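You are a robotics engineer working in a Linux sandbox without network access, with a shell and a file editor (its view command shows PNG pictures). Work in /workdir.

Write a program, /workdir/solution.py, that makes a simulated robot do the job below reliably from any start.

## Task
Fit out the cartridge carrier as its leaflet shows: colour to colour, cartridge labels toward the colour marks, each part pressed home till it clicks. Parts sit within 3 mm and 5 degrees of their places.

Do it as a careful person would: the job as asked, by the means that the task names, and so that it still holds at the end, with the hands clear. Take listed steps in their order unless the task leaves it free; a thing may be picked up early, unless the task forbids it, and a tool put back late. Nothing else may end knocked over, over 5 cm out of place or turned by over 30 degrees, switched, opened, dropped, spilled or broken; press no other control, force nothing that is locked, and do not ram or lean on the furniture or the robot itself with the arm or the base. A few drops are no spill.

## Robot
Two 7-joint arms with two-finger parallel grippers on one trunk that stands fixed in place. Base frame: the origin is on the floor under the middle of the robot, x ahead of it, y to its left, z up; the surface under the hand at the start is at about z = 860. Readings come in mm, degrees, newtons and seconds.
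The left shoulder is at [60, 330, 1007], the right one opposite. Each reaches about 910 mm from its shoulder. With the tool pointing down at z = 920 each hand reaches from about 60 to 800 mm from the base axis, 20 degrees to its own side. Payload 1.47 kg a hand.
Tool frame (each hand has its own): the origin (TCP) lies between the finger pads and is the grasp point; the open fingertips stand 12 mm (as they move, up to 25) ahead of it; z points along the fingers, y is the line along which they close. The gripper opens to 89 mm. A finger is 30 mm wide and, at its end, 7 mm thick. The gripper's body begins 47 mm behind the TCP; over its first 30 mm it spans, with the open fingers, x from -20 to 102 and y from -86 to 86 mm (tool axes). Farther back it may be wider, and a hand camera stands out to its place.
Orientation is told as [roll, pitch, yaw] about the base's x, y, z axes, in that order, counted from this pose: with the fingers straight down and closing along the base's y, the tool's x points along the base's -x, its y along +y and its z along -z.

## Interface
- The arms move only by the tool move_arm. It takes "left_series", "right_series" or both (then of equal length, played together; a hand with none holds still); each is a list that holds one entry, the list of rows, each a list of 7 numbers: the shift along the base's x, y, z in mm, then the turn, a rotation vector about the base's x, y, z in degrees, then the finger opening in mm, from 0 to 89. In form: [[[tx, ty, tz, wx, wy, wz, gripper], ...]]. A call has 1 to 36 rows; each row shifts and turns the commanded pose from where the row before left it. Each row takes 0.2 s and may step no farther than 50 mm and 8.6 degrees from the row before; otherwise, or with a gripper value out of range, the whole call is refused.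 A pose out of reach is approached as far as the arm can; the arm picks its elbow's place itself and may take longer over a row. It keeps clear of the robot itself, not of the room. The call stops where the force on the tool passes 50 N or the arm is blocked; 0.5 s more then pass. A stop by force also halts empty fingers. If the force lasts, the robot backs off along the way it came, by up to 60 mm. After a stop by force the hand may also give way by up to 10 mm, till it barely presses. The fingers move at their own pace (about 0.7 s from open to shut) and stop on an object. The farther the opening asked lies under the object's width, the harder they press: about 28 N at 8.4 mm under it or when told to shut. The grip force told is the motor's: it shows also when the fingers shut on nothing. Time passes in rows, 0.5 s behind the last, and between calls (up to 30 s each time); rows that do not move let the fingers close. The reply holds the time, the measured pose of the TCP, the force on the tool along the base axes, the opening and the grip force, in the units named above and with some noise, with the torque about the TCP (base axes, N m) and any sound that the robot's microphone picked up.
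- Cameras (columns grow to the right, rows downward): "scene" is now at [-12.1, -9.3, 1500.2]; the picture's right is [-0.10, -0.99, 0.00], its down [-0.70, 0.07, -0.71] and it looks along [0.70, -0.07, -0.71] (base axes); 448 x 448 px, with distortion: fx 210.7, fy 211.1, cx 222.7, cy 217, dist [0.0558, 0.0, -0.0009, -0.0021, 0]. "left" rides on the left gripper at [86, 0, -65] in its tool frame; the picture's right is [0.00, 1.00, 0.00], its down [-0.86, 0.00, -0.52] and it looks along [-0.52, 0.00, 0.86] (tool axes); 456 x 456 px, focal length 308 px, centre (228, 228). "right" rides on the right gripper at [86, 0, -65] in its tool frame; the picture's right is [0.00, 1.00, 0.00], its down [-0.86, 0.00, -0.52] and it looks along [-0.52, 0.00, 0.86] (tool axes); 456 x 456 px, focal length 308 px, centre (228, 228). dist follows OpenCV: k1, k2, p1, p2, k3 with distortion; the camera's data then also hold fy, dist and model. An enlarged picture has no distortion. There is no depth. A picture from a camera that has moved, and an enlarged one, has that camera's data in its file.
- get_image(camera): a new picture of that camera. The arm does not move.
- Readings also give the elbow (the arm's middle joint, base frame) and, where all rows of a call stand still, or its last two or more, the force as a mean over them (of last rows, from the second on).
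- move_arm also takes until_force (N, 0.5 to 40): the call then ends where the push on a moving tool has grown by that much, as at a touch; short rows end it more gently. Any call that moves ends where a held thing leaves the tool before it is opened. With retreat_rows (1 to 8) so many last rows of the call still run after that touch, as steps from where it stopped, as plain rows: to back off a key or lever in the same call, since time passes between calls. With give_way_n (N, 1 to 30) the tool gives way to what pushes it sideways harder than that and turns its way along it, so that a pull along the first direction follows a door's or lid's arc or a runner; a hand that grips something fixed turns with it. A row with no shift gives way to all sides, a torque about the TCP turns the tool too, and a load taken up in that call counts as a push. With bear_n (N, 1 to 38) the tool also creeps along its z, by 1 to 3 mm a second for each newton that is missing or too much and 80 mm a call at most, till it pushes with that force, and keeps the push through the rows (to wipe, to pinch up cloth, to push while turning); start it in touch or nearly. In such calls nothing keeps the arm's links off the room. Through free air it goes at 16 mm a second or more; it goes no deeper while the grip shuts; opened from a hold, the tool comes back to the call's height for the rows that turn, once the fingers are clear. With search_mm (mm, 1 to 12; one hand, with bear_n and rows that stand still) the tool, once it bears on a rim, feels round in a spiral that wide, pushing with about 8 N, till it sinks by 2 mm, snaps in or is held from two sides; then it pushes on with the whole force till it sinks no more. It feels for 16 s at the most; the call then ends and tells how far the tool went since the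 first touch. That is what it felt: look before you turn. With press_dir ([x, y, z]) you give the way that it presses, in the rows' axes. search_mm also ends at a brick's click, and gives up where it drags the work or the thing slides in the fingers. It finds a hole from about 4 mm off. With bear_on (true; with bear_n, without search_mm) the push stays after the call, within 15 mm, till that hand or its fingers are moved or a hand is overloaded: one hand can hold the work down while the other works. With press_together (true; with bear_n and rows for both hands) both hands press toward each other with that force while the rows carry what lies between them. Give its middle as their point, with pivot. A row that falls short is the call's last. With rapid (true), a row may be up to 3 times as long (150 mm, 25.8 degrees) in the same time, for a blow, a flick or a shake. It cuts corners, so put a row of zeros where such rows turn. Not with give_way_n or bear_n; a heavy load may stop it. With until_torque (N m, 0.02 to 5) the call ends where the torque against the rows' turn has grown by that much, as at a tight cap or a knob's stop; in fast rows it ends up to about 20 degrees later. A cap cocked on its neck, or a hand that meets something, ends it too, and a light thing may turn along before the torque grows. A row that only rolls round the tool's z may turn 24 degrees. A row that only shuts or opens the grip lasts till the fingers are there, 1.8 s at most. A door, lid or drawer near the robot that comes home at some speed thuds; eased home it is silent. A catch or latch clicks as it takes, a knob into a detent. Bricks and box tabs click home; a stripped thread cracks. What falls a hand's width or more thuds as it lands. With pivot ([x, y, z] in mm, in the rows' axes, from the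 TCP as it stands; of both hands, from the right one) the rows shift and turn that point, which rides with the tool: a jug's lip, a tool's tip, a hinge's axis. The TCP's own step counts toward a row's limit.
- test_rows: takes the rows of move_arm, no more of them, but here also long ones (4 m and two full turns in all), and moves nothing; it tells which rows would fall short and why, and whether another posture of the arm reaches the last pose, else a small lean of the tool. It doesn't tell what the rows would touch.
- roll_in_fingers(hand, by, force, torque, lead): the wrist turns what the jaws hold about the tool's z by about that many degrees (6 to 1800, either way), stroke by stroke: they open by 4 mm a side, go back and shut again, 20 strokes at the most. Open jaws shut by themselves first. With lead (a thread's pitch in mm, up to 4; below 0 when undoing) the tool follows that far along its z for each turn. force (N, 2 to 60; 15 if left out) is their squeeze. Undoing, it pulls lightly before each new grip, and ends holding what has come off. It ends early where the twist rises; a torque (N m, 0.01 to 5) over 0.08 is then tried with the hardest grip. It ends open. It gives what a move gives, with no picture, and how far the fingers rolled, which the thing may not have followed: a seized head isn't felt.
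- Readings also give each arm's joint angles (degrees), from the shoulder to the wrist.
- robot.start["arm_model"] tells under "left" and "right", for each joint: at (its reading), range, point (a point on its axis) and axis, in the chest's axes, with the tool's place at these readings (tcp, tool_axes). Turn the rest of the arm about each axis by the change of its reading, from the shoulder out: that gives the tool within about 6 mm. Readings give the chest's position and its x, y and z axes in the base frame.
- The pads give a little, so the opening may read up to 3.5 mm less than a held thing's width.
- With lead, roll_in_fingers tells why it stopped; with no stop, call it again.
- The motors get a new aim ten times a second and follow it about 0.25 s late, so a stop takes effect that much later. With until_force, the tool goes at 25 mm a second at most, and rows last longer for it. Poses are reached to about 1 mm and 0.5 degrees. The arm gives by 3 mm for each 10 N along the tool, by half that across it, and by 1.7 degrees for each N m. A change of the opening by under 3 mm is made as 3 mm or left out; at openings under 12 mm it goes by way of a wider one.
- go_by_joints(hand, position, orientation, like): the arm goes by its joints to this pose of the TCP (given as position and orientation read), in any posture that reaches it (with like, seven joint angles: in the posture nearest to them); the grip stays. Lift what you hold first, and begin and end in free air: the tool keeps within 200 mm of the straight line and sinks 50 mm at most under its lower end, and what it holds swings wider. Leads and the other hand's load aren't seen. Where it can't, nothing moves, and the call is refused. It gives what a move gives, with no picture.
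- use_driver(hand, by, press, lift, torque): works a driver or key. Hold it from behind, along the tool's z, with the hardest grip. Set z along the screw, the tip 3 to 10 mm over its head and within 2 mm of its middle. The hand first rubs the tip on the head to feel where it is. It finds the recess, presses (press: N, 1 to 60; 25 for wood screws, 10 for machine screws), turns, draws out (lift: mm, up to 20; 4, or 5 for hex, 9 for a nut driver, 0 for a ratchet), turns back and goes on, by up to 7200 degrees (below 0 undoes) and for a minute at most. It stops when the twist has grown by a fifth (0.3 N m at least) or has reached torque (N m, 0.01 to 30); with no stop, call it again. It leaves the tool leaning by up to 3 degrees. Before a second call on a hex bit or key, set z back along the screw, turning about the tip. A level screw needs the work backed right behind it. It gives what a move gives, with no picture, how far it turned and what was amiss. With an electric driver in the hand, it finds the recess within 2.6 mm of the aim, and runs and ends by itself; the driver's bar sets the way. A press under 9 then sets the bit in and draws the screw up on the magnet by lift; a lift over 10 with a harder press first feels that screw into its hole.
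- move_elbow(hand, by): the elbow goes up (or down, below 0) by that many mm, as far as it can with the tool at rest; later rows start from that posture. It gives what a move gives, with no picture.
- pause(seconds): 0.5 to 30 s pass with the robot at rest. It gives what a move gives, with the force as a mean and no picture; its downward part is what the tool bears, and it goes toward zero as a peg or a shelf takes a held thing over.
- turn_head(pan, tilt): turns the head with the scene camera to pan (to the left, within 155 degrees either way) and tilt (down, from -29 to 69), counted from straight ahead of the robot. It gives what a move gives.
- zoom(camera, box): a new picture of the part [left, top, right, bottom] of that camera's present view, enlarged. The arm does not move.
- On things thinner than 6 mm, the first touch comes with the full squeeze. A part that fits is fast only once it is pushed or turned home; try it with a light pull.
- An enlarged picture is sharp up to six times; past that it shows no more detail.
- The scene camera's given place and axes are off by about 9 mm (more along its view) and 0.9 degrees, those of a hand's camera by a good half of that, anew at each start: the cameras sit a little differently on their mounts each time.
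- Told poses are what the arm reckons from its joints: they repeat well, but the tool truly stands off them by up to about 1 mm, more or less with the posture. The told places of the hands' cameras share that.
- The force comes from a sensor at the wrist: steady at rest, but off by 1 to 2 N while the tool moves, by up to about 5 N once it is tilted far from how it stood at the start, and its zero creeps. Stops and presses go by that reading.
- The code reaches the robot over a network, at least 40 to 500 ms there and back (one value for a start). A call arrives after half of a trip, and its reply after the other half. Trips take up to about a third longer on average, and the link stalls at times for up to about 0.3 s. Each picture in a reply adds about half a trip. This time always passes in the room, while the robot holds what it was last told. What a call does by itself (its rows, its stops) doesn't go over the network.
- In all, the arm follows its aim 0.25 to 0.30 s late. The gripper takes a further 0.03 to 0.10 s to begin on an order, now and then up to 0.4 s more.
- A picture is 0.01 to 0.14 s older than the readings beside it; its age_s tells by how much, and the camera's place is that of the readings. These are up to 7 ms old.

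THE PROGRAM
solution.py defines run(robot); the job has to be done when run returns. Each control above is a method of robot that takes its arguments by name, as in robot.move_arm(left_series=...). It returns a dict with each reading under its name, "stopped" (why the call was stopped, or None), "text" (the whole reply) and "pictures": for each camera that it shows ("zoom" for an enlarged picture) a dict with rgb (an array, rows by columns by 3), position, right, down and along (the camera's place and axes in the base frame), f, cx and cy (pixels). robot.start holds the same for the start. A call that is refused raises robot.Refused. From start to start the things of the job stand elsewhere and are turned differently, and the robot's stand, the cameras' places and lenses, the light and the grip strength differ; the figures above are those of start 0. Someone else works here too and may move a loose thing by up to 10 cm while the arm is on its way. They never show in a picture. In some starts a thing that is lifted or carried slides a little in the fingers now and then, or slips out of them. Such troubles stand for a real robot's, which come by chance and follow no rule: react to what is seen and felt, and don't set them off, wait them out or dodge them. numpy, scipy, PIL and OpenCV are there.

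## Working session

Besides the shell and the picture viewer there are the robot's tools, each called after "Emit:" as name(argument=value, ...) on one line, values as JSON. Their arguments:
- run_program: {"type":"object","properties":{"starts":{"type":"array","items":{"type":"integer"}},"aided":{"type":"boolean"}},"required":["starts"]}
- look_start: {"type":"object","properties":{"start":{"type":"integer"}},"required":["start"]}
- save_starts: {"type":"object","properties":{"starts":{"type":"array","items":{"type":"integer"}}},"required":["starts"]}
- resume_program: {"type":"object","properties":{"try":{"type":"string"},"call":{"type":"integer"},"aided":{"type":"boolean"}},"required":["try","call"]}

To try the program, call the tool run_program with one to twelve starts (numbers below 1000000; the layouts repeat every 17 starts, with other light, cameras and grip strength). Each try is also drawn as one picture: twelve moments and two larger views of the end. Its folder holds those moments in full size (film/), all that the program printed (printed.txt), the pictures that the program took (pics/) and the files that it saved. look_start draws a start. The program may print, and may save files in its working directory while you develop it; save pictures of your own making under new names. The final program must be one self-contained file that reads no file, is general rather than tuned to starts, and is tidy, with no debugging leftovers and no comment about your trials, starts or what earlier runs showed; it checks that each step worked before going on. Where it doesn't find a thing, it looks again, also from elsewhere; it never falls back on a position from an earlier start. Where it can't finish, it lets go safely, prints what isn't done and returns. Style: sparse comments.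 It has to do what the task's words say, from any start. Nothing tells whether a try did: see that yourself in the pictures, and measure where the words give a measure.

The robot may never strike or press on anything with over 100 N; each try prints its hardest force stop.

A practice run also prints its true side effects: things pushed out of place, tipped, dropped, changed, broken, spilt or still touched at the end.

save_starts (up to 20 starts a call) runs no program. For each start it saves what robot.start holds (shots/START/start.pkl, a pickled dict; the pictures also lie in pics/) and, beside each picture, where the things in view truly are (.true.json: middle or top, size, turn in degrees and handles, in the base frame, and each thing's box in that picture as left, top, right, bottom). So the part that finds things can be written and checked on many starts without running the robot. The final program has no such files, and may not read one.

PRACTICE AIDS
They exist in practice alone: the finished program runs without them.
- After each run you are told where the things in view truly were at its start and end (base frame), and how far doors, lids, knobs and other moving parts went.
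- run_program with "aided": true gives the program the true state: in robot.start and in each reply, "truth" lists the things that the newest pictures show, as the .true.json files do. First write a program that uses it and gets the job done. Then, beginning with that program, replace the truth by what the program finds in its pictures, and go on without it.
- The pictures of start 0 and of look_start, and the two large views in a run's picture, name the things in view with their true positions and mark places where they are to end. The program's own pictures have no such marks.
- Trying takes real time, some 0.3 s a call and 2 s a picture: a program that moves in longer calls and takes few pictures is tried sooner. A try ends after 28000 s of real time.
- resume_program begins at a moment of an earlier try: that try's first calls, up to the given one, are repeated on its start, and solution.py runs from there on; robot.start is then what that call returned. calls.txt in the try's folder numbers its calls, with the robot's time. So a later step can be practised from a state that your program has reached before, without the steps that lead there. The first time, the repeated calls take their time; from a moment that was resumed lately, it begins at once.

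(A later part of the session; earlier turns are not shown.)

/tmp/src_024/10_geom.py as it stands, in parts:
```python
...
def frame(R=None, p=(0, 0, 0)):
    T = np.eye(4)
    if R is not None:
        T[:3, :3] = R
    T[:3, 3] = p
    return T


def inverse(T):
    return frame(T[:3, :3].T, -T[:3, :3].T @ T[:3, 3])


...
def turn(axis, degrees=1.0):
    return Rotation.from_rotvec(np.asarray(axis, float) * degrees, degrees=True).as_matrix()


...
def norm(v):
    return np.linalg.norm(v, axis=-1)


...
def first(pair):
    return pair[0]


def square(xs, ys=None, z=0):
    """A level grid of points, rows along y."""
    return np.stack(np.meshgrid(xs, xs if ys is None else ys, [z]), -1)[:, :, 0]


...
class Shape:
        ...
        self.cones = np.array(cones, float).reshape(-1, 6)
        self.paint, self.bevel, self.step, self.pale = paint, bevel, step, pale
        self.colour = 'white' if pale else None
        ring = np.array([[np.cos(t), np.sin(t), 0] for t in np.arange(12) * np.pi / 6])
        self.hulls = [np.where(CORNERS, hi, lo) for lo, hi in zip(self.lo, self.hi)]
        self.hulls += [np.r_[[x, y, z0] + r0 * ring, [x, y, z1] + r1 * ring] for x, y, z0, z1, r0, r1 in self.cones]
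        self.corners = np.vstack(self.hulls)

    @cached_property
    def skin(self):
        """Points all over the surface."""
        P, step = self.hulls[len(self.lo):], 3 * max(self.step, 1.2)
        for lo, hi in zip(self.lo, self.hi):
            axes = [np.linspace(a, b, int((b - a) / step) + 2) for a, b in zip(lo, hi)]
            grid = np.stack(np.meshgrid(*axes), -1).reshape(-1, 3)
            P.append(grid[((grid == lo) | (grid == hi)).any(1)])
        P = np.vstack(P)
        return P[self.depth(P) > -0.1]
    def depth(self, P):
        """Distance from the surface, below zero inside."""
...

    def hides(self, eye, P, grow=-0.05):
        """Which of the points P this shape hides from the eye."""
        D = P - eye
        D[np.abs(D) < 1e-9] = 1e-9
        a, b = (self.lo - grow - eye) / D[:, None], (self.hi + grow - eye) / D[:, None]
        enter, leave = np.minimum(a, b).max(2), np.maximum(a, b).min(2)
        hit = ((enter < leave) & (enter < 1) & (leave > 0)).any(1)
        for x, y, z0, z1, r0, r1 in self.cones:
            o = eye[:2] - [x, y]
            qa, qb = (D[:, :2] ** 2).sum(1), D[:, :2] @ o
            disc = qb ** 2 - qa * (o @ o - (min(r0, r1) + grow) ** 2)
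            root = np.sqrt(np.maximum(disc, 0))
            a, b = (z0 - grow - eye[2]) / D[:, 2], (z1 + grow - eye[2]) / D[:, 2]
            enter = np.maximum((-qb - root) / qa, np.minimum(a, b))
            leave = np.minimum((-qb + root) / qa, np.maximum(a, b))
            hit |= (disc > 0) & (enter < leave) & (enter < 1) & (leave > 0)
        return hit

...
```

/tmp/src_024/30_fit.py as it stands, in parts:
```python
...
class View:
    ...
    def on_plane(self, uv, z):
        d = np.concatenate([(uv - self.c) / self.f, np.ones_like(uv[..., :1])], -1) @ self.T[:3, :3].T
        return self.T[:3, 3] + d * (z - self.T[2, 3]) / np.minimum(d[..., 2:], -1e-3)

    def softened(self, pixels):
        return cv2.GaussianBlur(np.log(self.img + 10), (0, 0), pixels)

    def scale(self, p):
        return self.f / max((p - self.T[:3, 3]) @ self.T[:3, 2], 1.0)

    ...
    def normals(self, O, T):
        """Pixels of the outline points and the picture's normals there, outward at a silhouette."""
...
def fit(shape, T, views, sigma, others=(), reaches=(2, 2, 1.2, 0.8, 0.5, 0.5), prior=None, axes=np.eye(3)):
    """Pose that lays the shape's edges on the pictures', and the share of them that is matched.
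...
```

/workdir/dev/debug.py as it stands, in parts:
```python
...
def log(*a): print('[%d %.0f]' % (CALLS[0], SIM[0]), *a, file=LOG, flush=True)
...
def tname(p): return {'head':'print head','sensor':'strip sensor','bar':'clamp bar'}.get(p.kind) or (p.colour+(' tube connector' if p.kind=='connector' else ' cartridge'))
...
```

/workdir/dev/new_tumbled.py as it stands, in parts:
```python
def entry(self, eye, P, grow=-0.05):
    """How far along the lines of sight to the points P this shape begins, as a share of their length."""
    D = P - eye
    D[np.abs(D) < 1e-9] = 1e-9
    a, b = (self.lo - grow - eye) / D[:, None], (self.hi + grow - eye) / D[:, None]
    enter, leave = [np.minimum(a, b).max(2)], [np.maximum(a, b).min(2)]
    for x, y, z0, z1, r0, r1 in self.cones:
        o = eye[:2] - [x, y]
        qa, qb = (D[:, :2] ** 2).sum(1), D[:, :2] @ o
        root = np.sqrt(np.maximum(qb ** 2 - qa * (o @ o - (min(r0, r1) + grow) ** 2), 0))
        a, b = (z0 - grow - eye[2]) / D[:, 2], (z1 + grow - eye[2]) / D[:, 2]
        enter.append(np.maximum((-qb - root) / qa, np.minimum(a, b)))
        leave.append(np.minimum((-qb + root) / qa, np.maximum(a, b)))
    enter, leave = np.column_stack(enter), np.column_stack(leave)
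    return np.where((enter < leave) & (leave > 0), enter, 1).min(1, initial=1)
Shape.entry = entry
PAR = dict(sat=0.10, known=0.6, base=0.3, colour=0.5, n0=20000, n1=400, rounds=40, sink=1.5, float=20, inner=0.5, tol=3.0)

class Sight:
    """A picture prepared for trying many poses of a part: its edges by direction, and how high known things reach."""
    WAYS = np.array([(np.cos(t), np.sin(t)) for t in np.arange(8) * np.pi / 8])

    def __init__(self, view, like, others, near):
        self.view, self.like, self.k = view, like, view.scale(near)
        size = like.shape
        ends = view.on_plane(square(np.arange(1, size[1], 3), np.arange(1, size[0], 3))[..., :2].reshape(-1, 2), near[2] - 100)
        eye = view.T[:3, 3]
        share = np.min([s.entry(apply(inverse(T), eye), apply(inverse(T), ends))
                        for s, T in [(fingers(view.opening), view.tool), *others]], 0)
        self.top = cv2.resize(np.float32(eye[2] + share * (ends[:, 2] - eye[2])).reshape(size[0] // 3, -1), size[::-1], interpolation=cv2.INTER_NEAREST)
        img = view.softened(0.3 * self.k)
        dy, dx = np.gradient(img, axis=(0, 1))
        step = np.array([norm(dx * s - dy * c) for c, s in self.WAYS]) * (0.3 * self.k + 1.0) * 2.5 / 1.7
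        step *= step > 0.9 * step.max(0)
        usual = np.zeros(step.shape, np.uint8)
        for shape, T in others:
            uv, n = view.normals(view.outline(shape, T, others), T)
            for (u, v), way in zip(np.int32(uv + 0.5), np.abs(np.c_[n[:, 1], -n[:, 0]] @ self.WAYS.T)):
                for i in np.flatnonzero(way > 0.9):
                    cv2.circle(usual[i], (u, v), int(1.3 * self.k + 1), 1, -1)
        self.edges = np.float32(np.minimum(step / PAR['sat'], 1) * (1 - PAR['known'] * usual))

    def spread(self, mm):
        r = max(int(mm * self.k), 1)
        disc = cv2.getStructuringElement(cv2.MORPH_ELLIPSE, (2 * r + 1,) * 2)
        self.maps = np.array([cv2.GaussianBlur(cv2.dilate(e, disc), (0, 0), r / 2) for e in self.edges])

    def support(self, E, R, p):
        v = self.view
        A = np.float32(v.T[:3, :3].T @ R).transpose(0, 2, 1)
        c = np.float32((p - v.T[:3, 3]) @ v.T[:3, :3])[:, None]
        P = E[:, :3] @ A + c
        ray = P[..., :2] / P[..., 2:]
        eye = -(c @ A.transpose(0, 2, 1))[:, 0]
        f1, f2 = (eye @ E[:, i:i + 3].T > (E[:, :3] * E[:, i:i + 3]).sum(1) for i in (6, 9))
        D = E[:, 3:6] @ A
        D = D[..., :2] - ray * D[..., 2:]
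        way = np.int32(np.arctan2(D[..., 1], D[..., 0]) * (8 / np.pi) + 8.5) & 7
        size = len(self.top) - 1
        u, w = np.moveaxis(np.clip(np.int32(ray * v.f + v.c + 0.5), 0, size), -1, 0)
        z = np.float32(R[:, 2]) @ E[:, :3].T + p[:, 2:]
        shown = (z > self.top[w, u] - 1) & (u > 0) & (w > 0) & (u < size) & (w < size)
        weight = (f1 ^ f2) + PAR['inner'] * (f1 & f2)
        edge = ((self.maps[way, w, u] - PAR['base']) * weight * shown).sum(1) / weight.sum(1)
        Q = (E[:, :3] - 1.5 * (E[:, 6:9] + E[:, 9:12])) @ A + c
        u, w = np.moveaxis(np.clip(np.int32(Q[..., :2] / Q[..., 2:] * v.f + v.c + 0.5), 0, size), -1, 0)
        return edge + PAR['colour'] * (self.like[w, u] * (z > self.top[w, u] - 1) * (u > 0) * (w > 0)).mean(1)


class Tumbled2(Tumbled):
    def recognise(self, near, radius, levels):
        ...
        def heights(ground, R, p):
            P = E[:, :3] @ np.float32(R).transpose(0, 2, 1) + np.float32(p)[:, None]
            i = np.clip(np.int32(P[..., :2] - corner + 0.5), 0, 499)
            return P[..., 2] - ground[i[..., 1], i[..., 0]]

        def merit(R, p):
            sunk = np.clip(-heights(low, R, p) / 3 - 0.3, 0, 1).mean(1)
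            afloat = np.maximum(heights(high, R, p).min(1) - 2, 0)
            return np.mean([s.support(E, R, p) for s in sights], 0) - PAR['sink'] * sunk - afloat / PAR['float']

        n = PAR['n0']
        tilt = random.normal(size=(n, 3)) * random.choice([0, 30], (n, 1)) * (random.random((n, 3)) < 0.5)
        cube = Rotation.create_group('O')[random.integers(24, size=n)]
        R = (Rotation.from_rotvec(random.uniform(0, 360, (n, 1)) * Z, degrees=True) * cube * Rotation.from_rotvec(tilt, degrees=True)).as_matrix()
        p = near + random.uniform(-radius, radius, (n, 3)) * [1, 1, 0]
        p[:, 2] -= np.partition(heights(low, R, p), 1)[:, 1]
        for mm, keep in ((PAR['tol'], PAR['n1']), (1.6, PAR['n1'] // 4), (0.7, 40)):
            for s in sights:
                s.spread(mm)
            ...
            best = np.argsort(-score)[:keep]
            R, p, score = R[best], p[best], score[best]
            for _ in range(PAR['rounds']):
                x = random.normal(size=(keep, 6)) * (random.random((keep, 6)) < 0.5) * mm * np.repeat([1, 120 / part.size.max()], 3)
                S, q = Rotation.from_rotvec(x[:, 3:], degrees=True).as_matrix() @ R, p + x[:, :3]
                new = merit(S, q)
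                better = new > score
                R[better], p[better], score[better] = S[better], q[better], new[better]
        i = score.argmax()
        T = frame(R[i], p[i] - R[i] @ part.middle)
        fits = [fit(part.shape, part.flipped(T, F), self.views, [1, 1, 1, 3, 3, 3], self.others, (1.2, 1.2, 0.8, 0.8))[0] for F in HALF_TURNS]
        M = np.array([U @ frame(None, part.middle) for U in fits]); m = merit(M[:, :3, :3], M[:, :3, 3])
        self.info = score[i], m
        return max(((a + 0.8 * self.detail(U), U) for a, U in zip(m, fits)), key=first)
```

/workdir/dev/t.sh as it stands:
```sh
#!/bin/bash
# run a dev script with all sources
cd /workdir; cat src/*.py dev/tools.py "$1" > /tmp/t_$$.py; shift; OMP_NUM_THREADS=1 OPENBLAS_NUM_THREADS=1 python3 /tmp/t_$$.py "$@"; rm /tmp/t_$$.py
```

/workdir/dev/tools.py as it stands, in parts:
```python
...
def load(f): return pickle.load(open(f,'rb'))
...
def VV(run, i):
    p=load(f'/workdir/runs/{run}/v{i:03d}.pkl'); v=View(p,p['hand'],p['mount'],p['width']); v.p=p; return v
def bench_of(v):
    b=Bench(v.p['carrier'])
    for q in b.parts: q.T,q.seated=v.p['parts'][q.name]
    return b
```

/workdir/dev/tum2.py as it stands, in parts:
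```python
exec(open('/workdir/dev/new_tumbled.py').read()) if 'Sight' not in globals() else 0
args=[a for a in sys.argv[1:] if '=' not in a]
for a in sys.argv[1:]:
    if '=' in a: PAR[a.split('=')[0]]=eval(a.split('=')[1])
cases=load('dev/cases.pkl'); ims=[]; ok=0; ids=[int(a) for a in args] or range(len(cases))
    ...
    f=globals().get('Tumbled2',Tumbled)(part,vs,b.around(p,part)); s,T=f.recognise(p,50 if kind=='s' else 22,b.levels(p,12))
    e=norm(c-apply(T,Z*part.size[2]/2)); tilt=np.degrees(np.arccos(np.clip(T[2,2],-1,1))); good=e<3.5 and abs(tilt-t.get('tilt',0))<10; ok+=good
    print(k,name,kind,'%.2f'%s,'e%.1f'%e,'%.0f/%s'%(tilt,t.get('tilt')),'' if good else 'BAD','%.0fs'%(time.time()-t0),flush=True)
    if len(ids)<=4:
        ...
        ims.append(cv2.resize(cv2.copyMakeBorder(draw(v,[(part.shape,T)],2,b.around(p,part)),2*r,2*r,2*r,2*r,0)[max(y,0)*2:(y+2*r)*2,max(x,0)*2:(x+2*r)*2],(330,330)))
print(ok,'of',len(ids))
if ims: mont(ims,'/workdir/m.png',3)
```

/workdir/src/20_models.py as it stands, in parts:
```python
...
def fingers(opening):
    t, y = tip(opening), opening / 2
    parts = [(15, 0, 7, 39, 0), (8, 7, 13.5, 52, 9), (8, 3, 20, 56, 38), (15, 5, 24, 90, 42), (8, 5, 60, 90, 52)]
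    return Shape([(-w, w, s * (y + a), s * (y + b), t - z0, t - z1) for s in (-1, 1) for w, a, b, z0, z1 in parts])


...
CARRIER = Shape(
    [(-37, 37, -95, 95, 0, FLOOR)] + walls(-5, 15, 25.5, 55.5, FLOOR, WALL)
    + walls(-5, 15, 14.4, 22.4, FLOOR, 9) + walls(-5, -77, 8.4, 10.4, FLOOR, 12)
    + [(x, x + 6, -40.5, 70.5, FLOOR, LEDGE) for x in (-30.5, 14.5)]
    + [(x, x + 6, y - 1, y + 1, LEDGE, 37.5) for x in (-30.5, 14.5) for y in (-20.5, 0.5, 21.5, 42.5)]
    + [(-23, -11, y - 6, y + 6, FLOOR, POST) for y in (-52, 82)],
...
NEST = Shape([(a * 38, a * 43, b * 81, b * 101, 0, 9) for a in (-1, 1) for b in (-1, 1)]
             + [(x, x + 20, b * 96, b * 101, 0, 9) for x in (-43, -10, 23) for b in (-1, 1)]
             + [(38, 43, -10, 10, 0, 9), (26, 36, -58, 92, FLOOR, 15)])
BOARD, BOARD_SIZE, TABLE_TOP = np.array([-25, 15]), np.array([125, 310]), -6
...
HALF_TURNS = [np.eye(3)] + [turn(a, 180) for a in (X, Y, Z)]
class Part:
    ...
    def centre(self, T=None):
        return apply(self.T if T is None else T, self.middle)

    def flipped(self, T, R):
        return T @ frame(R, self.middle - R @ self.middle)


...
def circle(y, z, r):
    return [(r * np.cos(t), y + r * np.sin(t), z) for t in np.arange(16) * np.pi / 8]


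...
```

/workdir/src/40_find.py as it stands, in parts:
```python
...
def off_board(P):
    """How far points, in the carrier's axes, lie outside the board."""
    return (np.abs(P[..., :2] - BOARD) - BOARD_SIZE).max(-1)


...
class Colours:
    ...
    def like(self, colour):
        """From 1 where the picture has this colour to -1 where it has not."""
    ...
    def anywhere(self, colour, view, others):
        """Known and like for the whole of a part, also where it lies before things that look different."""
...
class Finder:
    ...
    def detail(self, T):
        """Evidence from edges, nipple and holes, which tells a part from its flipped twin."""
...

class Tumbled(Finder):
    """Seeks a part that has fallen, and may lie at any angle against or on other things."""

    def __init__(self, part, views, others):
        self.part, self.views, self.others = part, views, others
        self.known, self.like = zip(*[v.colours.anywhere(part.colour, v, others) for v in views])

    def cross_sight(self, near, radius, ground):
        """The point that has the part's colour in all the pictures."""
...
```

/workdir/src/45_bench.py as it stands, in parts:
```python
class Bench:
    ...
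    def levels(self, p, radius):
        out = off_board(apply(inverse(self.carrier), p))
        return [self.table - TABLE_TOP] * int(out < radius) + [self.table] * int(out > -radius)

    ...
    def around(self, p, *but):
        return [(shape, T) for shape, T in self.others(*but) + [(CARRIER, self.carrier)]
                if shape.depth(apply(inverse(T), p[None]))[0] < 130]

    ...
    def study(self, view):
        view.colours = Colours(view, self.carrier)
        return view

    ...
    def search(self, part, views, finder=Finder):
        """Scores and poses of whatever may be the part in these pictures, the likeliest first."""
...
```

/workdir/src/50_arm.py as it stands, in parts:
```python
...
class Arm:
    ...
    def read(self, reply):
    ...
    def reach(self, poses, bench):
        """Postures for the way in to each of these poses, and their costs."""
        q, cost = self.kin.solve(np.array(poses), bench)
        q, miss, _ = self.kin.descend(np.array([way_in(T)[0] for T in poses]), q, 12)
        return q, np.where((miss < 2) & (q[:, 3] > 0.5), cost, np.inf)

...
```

View /workdir/m.png

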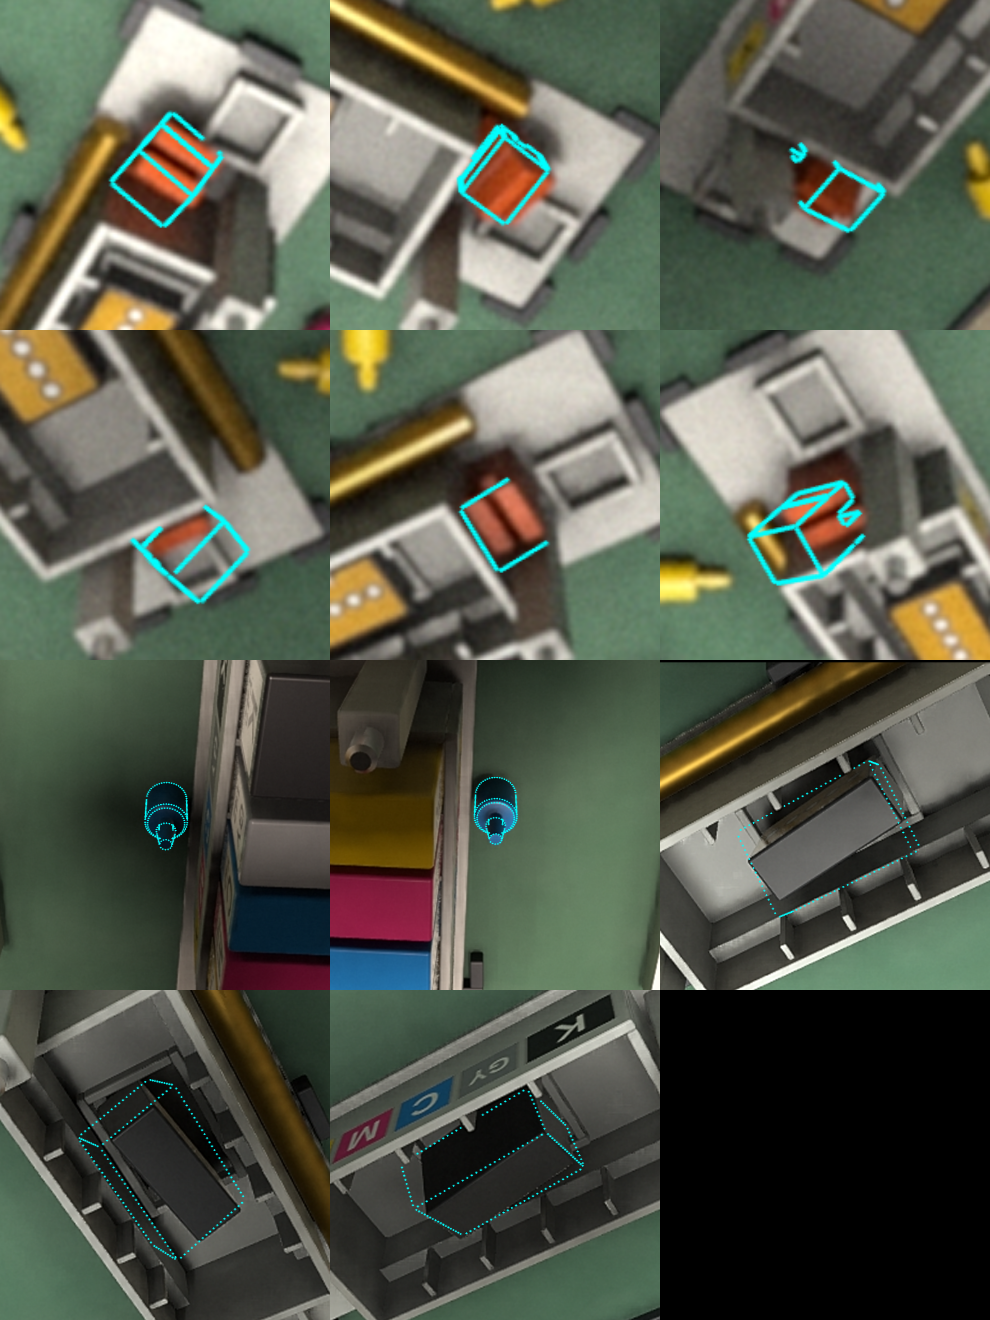

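```bash
cd /workdir && python3 - <<'E'
s=open('dev/new_tumbled.py').read()
a=s.index("        n = PAR['n0']"); b=s.index("        i = score.argmax()")
new='''        cube = Rotation.create_group('O').as_matrix()

        def dropped(R, p):
            h = np.sort(heights(low, R, p))
            return R, p - np.outer(h[np.arange(len(h)), random.geometric(PAR['geo'], len(h)) % 90], Z)

        def turns(degrees):
            return Rotation.from_rotvec(degrees, degrees=True).as_matrix()

        def scattered(p, far):
            n = len(p)
            tilt = random.normal(size=(n, 3)) * random.choice([0, 30], (n, 1)) * (random.random((n, 3)) < 0.5)
            R = turns(random.uniform(0, 360, (n, 1)) * Z) @ cube[random.integers(24, size=n)] @ turns(tilt)
            return dropped(R, p + random.uniform(-far, far, (n, 3)))

        def joined(*groups):
            return map(np.concatenate, zip(*groups))

        def climb(R, p, mm, keep):
            for s in sights:
                s.spread(mm)
            score = np.concatenate([merit(R[i:i + 2000], p[i:i + 2000]) for i in range(0, len(p), 2000)])
            best = np.argsort(-score)[:keep]
            R, p, score = R[best], p[best], score[best]
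            for _ in range(PAR['rounds']):
                x = random.normal(size=(keep, 6)) * (random.random((keep, 6)) < 0.5) * mm * np.repeat([1, 120 / part.size.max()], 3) * random.choice(PAR['steps'], (keep, 1))
                S, q = turns(x[:, 3:]) @ R, p + x[:, :3]
                new = merit(S, q)
                better = new > score
                R[better], p[better], score[better] = S[better], q[better], new[better]
            best = np.argsort(-score)
            self.score = score[best]
            return R[best], p[best]

        R, p = scattered(np.tile(near, (PAR['n0'], 1)), radius)
        for mm, keep, fresh in PAR['stages']:
            R, p = climb(R, p, mm, keep)
            score = self.score
            if fresh:
                twins = (R[:30, None] @ cube).reshape(-1, 3, 3), np.repeat(p[:30], 24, 0)
                R, p = joined((R[:keep // 4], p[:keep // 4]), twins, dropped(*twins), scattered(np.repeat(p[:100], fresh, 0), PAR['far']))
'''
s=s[:a]+new+s[b:]
s=s.replace("inner=0.5, tol=3.0)","inner=0.5, geo=0.15, far=8, steps=(0.5,1,1.5), stages=((3,400,150),(2.2,400,60),(1.6,300,0),(1.1,80,0),(0.7,30,0)))")
open('dev/new_tumbled.py','w').write(s)
t=open('dev/tum2.py').read()
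t=t.replace("good=e<3.5 and","good=e<(5 if part.kind=='connector' else 3.5) and")
t=t.replace("    print(k,name,kind,'%.2f'%s,'e%.1f'%e,'%.0f/%s'%(tilt,t.get('tilt')),'' if good else 'BAD','%.0fs'%(time.time()-t0),flush=True)",
"    print(k,name[-6:],kind,'%.2f'%s,*([] if good else ['e%.1f'%e,'%.0f/%s'%(tilt,t.get('tilt')),'BAD']),end=' | ',flush=True)")
t=t.replace("print(ok,'of',len(ids))","print(ok,'of',len(ids),'%.0fs'%(time.time()-t0))")
open('dev/tum2.py','w').write(t)
open('dev/tumall.sh','w').write('''#!/bin/bash
cd /workdir; dev/t.sh dev/tum2.py $(seq 0 2 31) "$@" > /tmp/a.txt 2>&1 & dev/t.sh dev/tum2.py $(seq 1 2 31) "$@" > /tmp/b.txt 2>&1; wait; cat /tmp/a.txt /tmp/b.txt
''')
E
chmod +x dev/tumall.sh; dev/tumall.sh
```

```text
0 nector s 0.40 e69.6 125/0 BAD | 2 nector i 1.36 | 4 nector i 1.22 | 6 r head i 1.10 | 8 r head i 0.86 e1.2 158/16 BAD | 10 r head i 0.82 | 12 sensor i 1.29 | 14 r head s 0.25 e33.3 107/90 BAD | 16 sensor i 1.17 | 18 tridge i 1.17 | 20 r head s 0.71 e1.1 79/102 BAD | 22 r head s 0.70 | 24 r head s 0.61 | 26 tridge i 1.27 | 28 sensor i 1.23 | 30 r head s 0.38 | 12 of 16 10s
1 nector i 1.32 | 3 nector s 0.56 e6.7 148/111 BAD | 5 r head s 0.98 | 7 r head s 1.08 | 9 r head s 1.03 | 11 sensor s 0.89 | 13 tridge s 0.96 | 15 sensor s 1.12 | 17 tridge s 1.14 | 19 tridge s 0.99 | 21 r head i 0.61 | 23 r head i 0.66 | 25 tridge s 1.26 | 27 sensor s 0.62 e11.0 148/36 BAD | 29 sensor s 0.72 | 31 te bar s 1.33 | 14 of 16 11s
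```

```bash
cd /workdir && cat dev/inspect_test.py; sed -n 1,125p dev/debug.py; ls runs | sed 's/_.*//' | uniq -c | tr '\n' ' '; df -h . | tail -1
```

```text
import re
only=sys.argv[2] if len(sys.argv)>2 else ''
if 'nosnap' in sys.argv: Finder.snap=lambda s,T:T
rows=[]; seen=set()
for run in sorted(glob.glob('runs/'+sys.argv[1])):
    run=run[5:]; last=0; txt=open(f'runs/{run}/log.txt').read().splitlines()
    for n,l in enumerate(txt):
        m=re.search(r'inspect (\w+ \w+) True pic (\d+)',l)
        if not m or not re.search(only,m[1]): continue
        N=int(m[2]); vs=[VV(run,N-1),VV(run,N)]
        b=bench_of(vs[0]); part=next(p for p in b.parts if p.name==m[1]); p=part.centre()
        key=(run,m[1],*np.round(p/8))
        if key in seen: continue
        seen.add(key)
        th=vs[1].p['truth']
        if not th: continue
        th=th.get('things',th) if isinstance(th,dict) else th
        t=[t for t in th if t['name']==tname(part)]
        if not t: continue
        t=t[0]
        for v in vs: b.study(v)
        f=Finder(part,vs,b.around(p,part)); t0=time.time()
        s,T=f.recognise(p,20,b.levels(p,12))
        if T is None: print(run,N,part.name,'NONE'); continue
        e=np.array(t['centre'])-apply(T,Z*part.size[2]/2); tilt=np.degrees(np.arccos(np.clip(T[2,2],-1,1)))
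        rows.append((run,N,part.name,s,f.detail(T),e,tilt-t.get('tilt',0),time.time()-t0))
for run in sorted({r[0] for r in rows}):
    R=[r for r in rows if r[0]==run]; off=np.median([r[5] for r in R],0) if len(R)>4 else np.zeros(3)
    for r in R:
        if norm(r[5]-off)>2.2 or (abs(r[6])>4 and 'bar' not in r[2]) or r[3]<0.5 or r[4]<0: print(r[0],r[1],r[2],'s %.2f det %.2f'%r[3:5],r[5]-off,'%.0f'%r[6])
print(len(rows),'mean score %.3f det %.3f time %.2f'%tuple(np.mean([(r[3],r[4],r[7]) for r in rows],0)))


# ---- debug wrapper (dev only)
import pickle, time, traceback
np.set_printoptions(suppress=True, precision=1, linewidth=200)
LOG = open('log.txt', 'w'); N = [0]; T0 = time.time(); CALLS = [0]; SIM=[0]
def log(*a): print('[%d %.0f]' % (CALLS[0], SIM[0]), *a, file=LOG, flush=True)
class Spy:
    def __init__(s, r): s.r = r; s.start = r.start; s.Refused = r.Refused
    def __getattr__(s, k):
        f = getattr(s.r, k)
        def g(**a):
            try: out = f(**a)
            except s.Refused as e: log('   REFUSED', k, str(e)[:200]); raise
            CALLS[0] += 1; SIM[0] = out.get('time', SIM[0])
            if k == 'move_arm' and (out['stopped'] or 'heard' in out['text'] or 'short' in out['text'] or VERBOSE[0]):
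                h = 'left' if 'left_series' in a else 'right'
                extra = [l for l in out['text'].splitlines() if not l.startswith(('left_', 'right_', 'chest', 'head,', 'head pan', 'time', 'left joints', 'right joints', 'truth'))]
                log('   move', h[0], {x: a[x] for x in a if 'series' not in x}, np.array(out[h + '_position']), 'F', np.array(out[h + '_ft_force']), 'w', out[h + '_width'], 'g', out[h + '_grip_force'], '|', ' '.join(extra)[:260])
            TR[0] = out.get('truth', TR[0]) if out.get('pictures') else TR[0]
            if k == 'go_by_joints': log('   by_joints', a['hand'], np.array(a['position']))
            return out
        return g
VERBOSE = [False]; TR = [None]
def tname(p): return {'head':'print head','sensor':'strip sensor','bar':'clamp bar'}.get(p.kind) or (p.colour+(' tube connector' if p.kind=='connector' else ' cartridge'))
def true_of(part, T):
    th = TR[0]; th = th.get('things', th) if isinstance(th, dict) else th
    for t in th or []:
        if t['name'] == tname(part): return 'true-est %s tilt %s/%.0f' % (np.array(t['centre']) - apply(T, Z * part.size[2] / 2), t.get('tilt'), np.degrees(np.arccos(np.clip(T[2, 2], -1, 1))))
    return ''
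def show(x):
    if isinstance(x, Part): return x.name
    if isinstance(x, Arm): return x.hand
    if isinstance(x, Grasp): return '<%s %s %s w%d o%s at %s lean %.0f yaw %.0f>' % (x.aim, x.part.name, x.arm and x.arm.hand, x.width, x.opening, x.T[:3, 3], norm(lean_and_yaw(x.T)[0]), lean_and_yaw(x.T)[1])
    if isinstance(x, np.ndarray) and x.shape == (4, 4): return 'T%s z%s' % (x[:3, 3], np.round(x[:3, 2], 2).tolist())
    if isinstance(x, (tuple, list)): return '(' + ', '.join(show(v) for v in x[:6]) + ')'
    if isinstance(x, (float, np.floating)): return '%.2f' % x
    if isinstance(x, (Room, View)): return ''
    return str(x)
def trace(owner, name, pre=False, post=True, verbose=False):
    f = getattr(owner, name) if not isinstance(owner, dict) else owner[name]
    def g(*a, **k):
        b = a if isinstance(owner, dict) else a[1:]
        if pre: log(name, *[show(x) for x in b])
        old = VERBOSE[0]; VERBOSE[0] = verbose or old
        try: r = f(*a, **k)
        except Trouble as e:
            if not getattr(e, 'told', 0): log('TROUBLE in', name, e); e.told = 1
            raise
        finally: VERBOSE[0] = old
        if post: log(' ', name, *([] if pre else [show(x) for x in b if isinstance(x, Part)]), '->', show(r))
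        return r
    if isinstance(owner, dict): owner[name] = g
    else: setattr(owner, name, g)
def snapshot():
    j = JOB[0]; b = j.bench
    return dict(mounts={a.hand: a.mount for a in j.arms}, asked={a.hand: a.asked for a in j.arms}, working=j.working and j.working.hand,
                carrier=b.carrier, parts={p.name: (p.T, p.seated) for p in b.parts}, cloths=[np.stack([c.lo, c.hi], 2).reshape(-1, 6) for c in b.cloths],
                load={a.hand: a.load and dict(aim=a.load.aim, part=a.load.part.name, T=a.load.T, width=a.load.width, held=a.load.held) for a in j.arms})
def restore(j, s):
    b = j.bench; j.seen = b.carrier = s["carrier"]; b.table = b.carrier[2, 3] + TABLE_TOP
    b.cloths = [Shape(c, step=4) for c in s['cloths']]
    for p in b.parts: p.T, p.seated = s['parts'][p.name]
    for a in j.arms:
        a.mount, a.asked, l = s['mounts'][a.hand], s['asked'][a.hand], s['load'][a.hand]
        if a.hand == s['working']: j.working = a
        if l:
            a.load = Grasp(l['aim'], next(p for p in b.parts if p.name == l['part']), np.eye(4), l['T'], l['width']); a.load.held, a.load.arm = l['held'], a
_picture = Arm.picture
def picture(self, *a, **k):
    v = _picture(self, *a, **k); N[0] += 1
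    b = JOB[0].bench
    pickle.dump(dict(rgb=v.rgb, position=v.told[:3,3], right=v.told[:3,0], down=v.told[:3,1], along=v.told[:3,2], f=v.f, cx=v.c[0]+.5, cy=v.c[1]+.5, hand=self.hand, width=self.width, T=self.T, mount=self.mount, carrier=b.carrier, truth=TR[0], call=CALLS[0], state=snapshot(), load=self.load and (self.load.part.name, self.load.held, self.load.aim), parts={p.name: (p.T, p.seated) for p in b.parts}), open('v%03d.pkl' % N[0], 'wb'))
    log('   pic', N[0], self.hand[0]); return v
Arm.picture = picture
_fit = fit
def fit(shape, T, views, *a, **k):
    U, m = _fit(shape, T, views, *a, **k)
    if VERBOSE[0] and shape is CARRIER: log('   fit carrier', '%.2f' % m, np.round(gap(T, U), 2).tolist())
    return U, m
_sh = sight_held
def sight_held(shape, held, view):
    m, H = _sh(shape, held, view); part = next(p for p in JOB[0].bench.parts if p.shape is shape)
    log('   held pic', N[0], '%.2f' % m, part.centre(H) - part.centre(held), gap(held, H)[3:], true_of(part, view.tool @ H)); return m, H
_ins = Job.inspect
def inspect(self, part):
    r = _ins(self, part); log('  inspect', part.name, r, 'pic', N[0], part.centre(), np.round(part.T[:3, 2], 1).tolist(), true_of(part, part.T)); return r
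Job.inspect = inspect
_read = Arm.read
def read(self, reply):
    load = getattr(self, 'load', None)
    try: return _read(self, reply)
    except Trouble: log('  SLIP', load.part.name, load.aim, 'part at', load.part.centre(), 'tool y', np.round(self.T[:3,1],2).tolist(), 'z', np.round(self.T[:3,2],2).tolist(), 'secs since grip %.1f' % (SIM[0] - GRIP[0])); raise
    finally:
        if not load: GRIP[0] = SIM[0]
Arm.read = read; GRIP = [0]
_press = Job.press
def press(self, grasp, goal):
    r = _press(self, grasp, goal); log('  PRESS', grasp.part.name, grasp.arm.clicked, 'off goal', gap(goal, grasp.arm.T)); return r
Job.press = press
for n in ('find_board', 'blocker', 'set_up'): trace(Job, n)
for n in ('survey', 'locate', 'pick', 'put_down', 'travel', 'recover', 'shove'): trace(Job, n, n != 'travel', False)
trace(Job, 'advance', False, False)
trace(Job, 'insert', True, False, True)
trace(Finder, 'recognise')
_tr = Tumbled.recognise
def tr(self, *a):
    s, T = _tr(self, *a); log('  tumbled', self.part.name, 'pic', N[0], len(self.views), '%.2f' % s, self.part.centre(T), true_of(self.part, T)); return s, T
Tumbled.recognise = tr
_se = Bench.search
def se(self, part, views, finder=Finder):
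    r = _se(self, part, views, finder); log('  search', finder.__name__, part.name, ' '.join('%.2f %s' % (s, np.int32(part.centre(T))) for s, T in r[:3])); return r
Bench.search = se
for n in ('register', 'sight_fingers', 'choose_place', 'choose_shove'): trace(globals(), n)
JOB = [None]
def MAIN(job): job.run()
def run(robot):
    JOB[0] = job = Job(Spy(robot))
    try: MAIN(job)
    except Exception: log(traceback.format_exc()); print(traceback.format_exc()[-400:])
    print('seated', sum(p.seated for p in job.bench.parts), 'calls', CALLS[0], 'sim', SIM[0], 'real %.0f' % (time.time() - T0))
_weigh = Arm.weigh
def weigh(self):
    r = _weigh(self); log('   weigh', r); return r
Arm.weigh = weigh
      1 002       1 003       1 004       1 005       3 006       6 007       2 008       1 009       1 010       1 011       3 012       1 013      10 014      12 015       3 016       7 017       1 018       1 019       7 020       2 021       8 022       8 023       8 024 /dev/vda        252G  9.7G   72G  12% /
```

```bash
cd /workdir && rm -rf /tmp/src_pre_tum && cp -r src /tmp/src_pre_tum && cat /tmp/ed.py && python3 - <<'E'
exec(open('/tmp/ed.py').read())
s=open('src/10_geom.py').read()
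a=s.index("    def hides(self, eye, P, grow=-0.05):"); b=s.index("    @cached_property\n    def edges")
s=s[:a]+'''    def entry(self, eye, P, grow=-0.05):
        """Where the lines of sight to the points P enter this shape, as a share of their length."""
        D = P - eye
        D[np.abs(D) < 1e-9] = 1e-9
        a, b = (self.lo - grow - eye) / D[:, None], (self.hi + grow - eye) / D[:, None]
        enter, leave = [np.minimum(a, b).max(2)], [np.maximum(a, b).min(2)]
        for x, y, z0, z1, r0, r1 in self.cones:
            o = eye[:2] - [x, y]
            qa, qb = (D[:, :2] ** 2).sum(1), D[:, :2] @ o
            root = np.sqrt(np.maximum(qb ** 2 - qa * (o @ o - (min(r0, r1) + grow) ** 2), 0))
            a, b = (z0 - grow - eye[2]) / D[:, 2], (z1 + grow - eye[2]) / D[:, 2]
            enter.append(np.maximum((-qb - root) / qa, np.minimum(a, b)))
            leave.append(np.minimum((-qb + root) / qa, np.maximum(a, b)))
        enter, leave = np.column_stack(enter), np.column_stack(leave)
        return np.where((enter < leave) & (leave > 0), enter, 1).min(1, initial=1)

    def hides(self, eye, P, grow=-0.05):
        return self.entry(eye, P, grow) < 1

'''+s[b:]
open('src/10_geom.py','w').write(s)
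s=open('src/40_find.py').read()
a=s.index("class Tumbled(Finder):")
s=s[:a]+'''class Sight:
    """A picture made ready for trying many poses: its edges by their direction, and how high known things reach."""
    WAYS = np.array([(np.cos(t), np.sin(t)) for t in np.arange(8) * np.pi / 8])

    def __init__(self, view, like, others, near):
        self.view, self.like, self.scale, self.maps = view, like, view.scale(near), None
        eye, size = view.T[:3, 3], len(like)
        ends = view.on_plane(square(np.arange(1, size, 3))[..., :2].reshape(-1, 2), near[2] - 100)
        share = np.min([shape.entry(apply(inverse(T), eye), apply(inverse(T), ends))
                        for shape, T in [(fingers(view.opening), view.tool), *others]], 0)
        top = np.float32(eye[2] + share * (ends[:, 2] - eye[2])).reshape(size // 3, -1)
        self.top = cv2.resize(top, like.shape, interpolation=cv2.INTER_NEAREST)
        dy, dx = np.gradient(view.softened(0.3 * self.scale), axis=(0, 1))
        step = np.array([norm(dx * s - dy * c) for c, s in self.WAYS]) * (4.5 * self.scale + 15)
        step *= step > 0.9 * step.max(0)
        expected = np.zeros(step.shape, np.uint8)
        for shape, T in others:
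            uv, n = view.normals(view.outline(shape, T, others), T)
            for i, way in zip(*np.nonzero(np.abs(n @ self.WAYS.T) < 0.43)):
                cv2.circle(expected[way], np.int32(uv[i] + 0.5).tolist(), int(1.3 * self.scale + 1), 1, -1)
        self.edges = np.float32(np.minimum(step, 1) * (1 - 0.6 * expected))

    def widen(self, mm):
        r = max(int(mm * self.scale), 1)
        disc = cv2.getStructuringElement(cv2.MORPH_ELLIPSE, (2 * r + 1,) * 2)
        self.maps = np.array([cv2.GaussianBlur(cv2.dilate(e, disc), (0, 0), r / 2) for e in self.edges])

    def support(self, E, R, p):
        """How well the picture bears out the edges E, and the colour beside them, at each of these poses."""
        view = self.view
        A = np.float32(view.T[:3, :3].T @ R).transpose(0, 2, 1)
        c = np.float32((p - view.T[:3, 3]) @ view.T[:3, :3])[:, None]

        def seen(points):
            P = points @ A + c
            ray = P[..., :2] / P[..., 2:]
            u, v = np.moveaxis(np.clip(np.int32(ray * view.f + view.c + 0.5), 0, len(self.top) - 1), -1, 0)
            over = np.float32(R[:, 2]) @ points.T + p[:, 2:] - self.top[v, u]
            return ray, u, v, (over > -1) & (np.minimum(u, v) > 0) & (np.maximum(u, v) < len(self.top) - 1)

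        eye = -(c @ A.transpose(0, 2, 1))[:, 0]
        f1, f2 = (eye @ n.T > (E[:, :3] * n).sum(1) for n in (E[:, 6:9], E[:, 9:12]))
        weight = (f1 ^ f2) + 0.5 * (f1 & f2)
        ray, u, v, shown = seen(E[:, :3])
        D = E[:, 3:6] @ A
        D = D[..., :2] - ray * D[..., 2:]
        way = np.int32(np.arctan2(D[..., 1], D[..., 0]) * (8 / np.pi) + 8.5) & 7
        edges = ((self.maps[way, v, u] - 0.3) * weight * shown).sum(1) / weight.sum(1)
        _, u, v, shown = seen(E[:, :3] - 1.5 * (E[:, 6:9] + E[:, 9:12]))
        return edges + 0.5 * (self.like[v, u] * shown).mean(1)


class Tumbled(Finder):
    """Seeks a part that has fallen, and may lie at any angle against or on other things."""
    CUBE = Rotation.create_group('O').as_matrix()

    def __init__(self, part, views, others):
        self.part, self.views, self.carrier = part, views, views[0].colours.carrier
        self.others = others + [(NEST, self.carrier)]
        self.known, self.like = zip(*[v.colours.anywhere(part.colour, v, others) for v in views])
        E = part.shape.edges
        E = E[norm(E[:, 6:9] - E[:, 9:12]) > 0.1]
        self.edges = np.float32(E[np.int32(np.linspace(0, len(E) - 1, 90))] - np.r_[part.middle, [0] * 10])
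        self.random = np.random.default_rng(0)
        self.sights = self.corner = self.low = self.high = None

    def map_ground(self, near):
        """The heights round a place, once with their steps drawn in and once drawn out."""
        self.corner = near[:2] - 250
        grid = apply(inverse(self.carrier), square(*(c + np.arange(500) for c in self.corner)))
        relief = np.float32(self.carrier[2, 3] + TABLE_TOP * (off_board(grid) > 0))
        for hull in sorted((apply(T, h) for s, T in self.others for h in s.hulls), key=lambda h: h[:, 2].max()):
            outline = cv2.convexHull(np.int32((hull[:, :2] - self.corner) * 4))
            cv2.fillConvexPoly(relief, outline, hull[:, 2].max(), shift=2)
        self.low, self.high = cv2.erode(relief, np.ones((3, 3))), cv2.dilate(relief, np.ones((5, 5)))

    def heights(self, relief, R, p):
        P = self.edges[:, :3] @ np.float32(R).transpose(0, 2, 1) + np.float32(p)[:, None]
        i = np.clip(np.int32(P[..., :2] - self.corner + 0.5), 0, 499)
        return P[..., 2] - relief[i[..., 1], i[..., 0]]

    def merit(self, R, p):
        """Scores for turns R about middles p, lower where the part would be sunk into things or afloat."""
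        if len(p) > 2000:
            return np.r_[self.merit(R[:2000], p[:2000]), self.merit(R[2000:], p[2000:])]
        sunk = np.clip(-self.heights(self.low, R, p) / 3 - 0.3, 0, 1).mean(1)
        afloat = np.maximum(self.heights(self.high, R, p).min(1) - 2, 0)
        return np.mean([s.support(self.edges, R, p) for s in self.sights], 0) - 1.5 * sunk - afloat / 20

    def dropped(self, R, p):
        h = np.sort(self.heights(self.low, R, p))
        return R, p - np.outer(h[np.arange(len(h)), self.random.geometric(0.15, len(h)) % h.shape[1]], Z)

    def scattered(self, p, far):
        n, random = len(p), self.random
        tilt = random.normal(size=(n, 3)) * random.choice([0, 30], (n, 1)) * (random.random((n, 3)) < 0.5)
        R = turn(Z, random.uniform(0, 360, (n, 1))) @ random.choice(self.CUBE, n) @ turn(tilt)
        return self.dropped(R, p + random.uniform(-far, far, (n, 3)))

    def climb(self, R, p, mm, keep):
        """So many of the best poses, improved by random steps of about mm, the best first."""
        for sight in self.sights:
            sight.widen(mm)
        score, random = self.merit(R, p), self.random
        best = np.argsort(-score)[:keep]
        R, p, score = R[best], p[best], score[best]
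        for _ in range(40):
            x = random.normal(0, mm, (keep, 6)) * (random.random((keep, 6)) < 0.5) * random.uniform(0.3, 1.7, (keep, 1))
            S, q = turn(x[:, 3:], 120 / self.part.size.max()) @ R, p + x[:, :3]
            new = self.merit(S, q)
            better = new > score
            R[better], p[better], score[better] = S[better], q[better], new[better]
        return R[np.argsort(-score)], p[np.argsort(-score)]

    def recognise(self, near, radius, levels):
        part, near = self.part, np.r_[near[:2], min(levels) + 20]
        self.sights = [Sight(v, like, self.others, near) for v, like in zip(self.views, self.like)]
        self.map_ground(near)
        R, p = self.scattered(np.tile(near, (24000, 1)), radius)
        for mm, fresh in ((3, 150), (2.2, 60)):
            R, p = self.climb(R, p, mm, 500)
            twins = (R[:30, None] @ self.CUBE).reshape(-1, 3, 3), np.repeat(p[:30], 24, 0)
            groups = (R[:100], p[:100]), twins, self.dropped(*twins), self.scattered(np.repeat(p[:100], fresh, 0), 8)
            R, p = map(np.concatenate, zip(*groups))
        for mm, keep in ((1.6, 400), (1.1, 80), (0.7, 30)):
            R, p = self.climb(R, p, mm, keep)
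        best, found = frame(R[0], p[0] - R[0] @ part.middle), []
        for F in HALF_TURNS + part.flips[1:] * (part.kind == 'bar'):
            T = fit(part.shape, part.flipped(best, F), self.views, [1, 1, 1, 3, 3, 3], self.others, (1.2, 1.2, 0.8, 0.8))[0]
            found.append((self.merit(T[None, :3, :3], part.centre(T)[None])[0] + 0.8 * self.detail(T), T))
        self.found = found
        return max(found, key=first)
'''
open('src/40_find.py','w').write(s)
t=open('dev/tum2.py').read().split('\n',1)[1]
t=t.replace("    if '=' in a: PAR[a.split('=')[0]]=eval(a.split('=')[1])","    pass")
open('dev/tum2.py','w').write(t)
E
dev/tumall.sh
```

```text
def sub(f, a, b):
    f='/workdir/src/'+f; s = open(f).read(); assert s.count(a) == 1, (f, a, s.count(a)); open(f, 'w').write(s.replace(a, b))
def between(f, a, b, new):
    f='/workdir/src/'+f; s = open(f).read(); i=s.index(a); j=s.index(b, i) if b else len(s); open(f,'w').write(s[:i]+new+s[j:])
0 nector s 0.43 e68.9 125/0 BAD | 2 nector i 1.34 | 4 nector i 1.24 | 6 r head i 1.11 | 8 r head i 0.76 | 10 r head i 0.85 | 12 sensor i 1.29 | 14 r head s 0.25 e33.3 107/90 BAD | 16 sensor i 1.24 | 18 tridge i 1.15 | 20 r head s 0.70 e1.1 80/102 BAD | 22 r head s 0.70 | 24 r head s 0.59 | 26 tridge i 1.27 | 28 sensor i 1.25 | 30 r head s 0.44 | 13 of 16 11s
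1 nector i 1.33 | 3 nector s 0.45 e6.0 142/111 BAD | 5 r head s 0.91 | 7 r head s 1.02 | 9 r head s 1.04 | 11 sensor s 0.88 | 13 tridge s 1.03 | 15 sensor s 1.12 | 17 tridge s 1.14 | 19 tridge s 0.97 | 21 r head i 0.54 e6.2 145/102 BAD | 23 r head i 0.64 | 25 tridge s 1.28 | 27 sensor s 0.58 e11.1 148/36 BAD | 29 sensor s 0.71 | 31 te bar s 1.34 e1.0 176/4 BAD | 12 of 16 13s
```

```bash
cd /workdir && cat > dev/tum3.py <<'E'
import re
mode,half=sys.argv[1],int(sys.argv[2]); n=0
if mode=='ord':
  for run in sorted(glob.glob('runs/02[0124]_*')):
    run=run[5:]; L=open(f'runs/{run}/log.txt').read().splitlines(); seen=set()
    for a,l in zip(L,L[1:]):
        if 'GIVEN UP' in l: break
        m=re.search(r'inspect (\w+ \w+) True pic (\d+)',l)
        if not m or 'tumbled' not in a or ' 3 ' not in a: continue
        N=int(m[2]); vs=[VV(run,N-i) for i in (2,1,0)]; b=bench_of(vs[0]); part=next(p for p in b.parts if p.name==m[1]); p=part.centre()
        key=(m[1],*np.round(p/15))
        if key in seen or CARRIER.depth(apply(inverse(b.carrier),p[None]))[0]<8: continue
        seen.add(key)
        tr=[t for v in vs for t in ((v.p['truth'].get('things') if isinstance(v.p['truth'],dict) else v.p['truth']) or []) if t['name']==tname(part)]
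        if not tr: continue
        n+=1
        if n%2!=half: continue
        t=tr[-1]; [b.study(v) for v in vs]; out=[]
        for F in (Finder,Tumbled):
            s,T=F(part,vs,b.around(p,part)).recognise(p,20,b.levels(p,12))
            out.append('%.2f e%.1f t%.0f'%(s,norm(t['centre']-apply(T,Z*part.size[2]/2)),np.degrees(np.arccos(np.clip(T[2,2],-1,1)))) if T is not None else 'none')
        print(run[1:3]+run[9:],N,part.name[:11],*out,t.get('tilt'),flush=True)
else:
  cases=load('dev/cases.pkl')
  for k,(run,ps,name,kind,t) in enumerate(cases):
    if k not in (4,6,12,18,26,28,11,19): continue
    n+=1
    if n%2!=half: continue
    vs=[VV(run,i) for i in ps]; b=bench_of(vs[0]); [b.study(v) for v in vs]; c=np.array(t['centre'],float); out=[]
    for nm in ('amber head','black connector','grey connector','blue connector','grey cartridge','black cartridge','white bar'):
        part=next(p for p in b.parts if p.name==nm)
        if nm==name or part.seated or (part.T is not None and norm(part.centre()-c)<90): continue
        s,T=Tumbled(part,vs,b.around(c,part)).recognise(c,25,b.levels(c,12)); out.append('%s %.2f'%(nm[:9],s))
    print(k,kind,*out,flush=True)
E
(dev/t.sh dev/tum3.py neg 0 > /tmp/a.txt 2>&1 & dev/t.sh dev/tum3.py neg 1 > /tmp/b.txt 2>&1; wait; cat /tmp/a.txt /tmp/b.txt)
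```

```text
6 i black con 0.29 grey conn 0.49 blue conn 0.06 grey cart 0.25 black car 0.09
12 i black con 0.39 grey conn 0.36 blue conn 0.22 grey cart 0.19 black car 0.11 white bar 0.22
19 s black con 0.39 grey conn 0.47 blue conn 0.44 white bar 0.46
28 i black con 0.67 grey conn 0.33 blue conn 0.20 grey cart 0.26 black car 0.22 white bar 0.33
4 i grey conn 0.23 blue conn 0.15 white bar 0.03
11 s black con 0.31 grey conn 0.30 blue conn 0.21 grey cart 0.21 black car 0.07 white bar 0.45
18 i black con 0.41 grey conn 0.23 blue conn 0.15 white bar 0.16
26 i black con 0.43 grey conn 0.34 blue conn 0.10 grey cart 0.36 white bar 0.33
```

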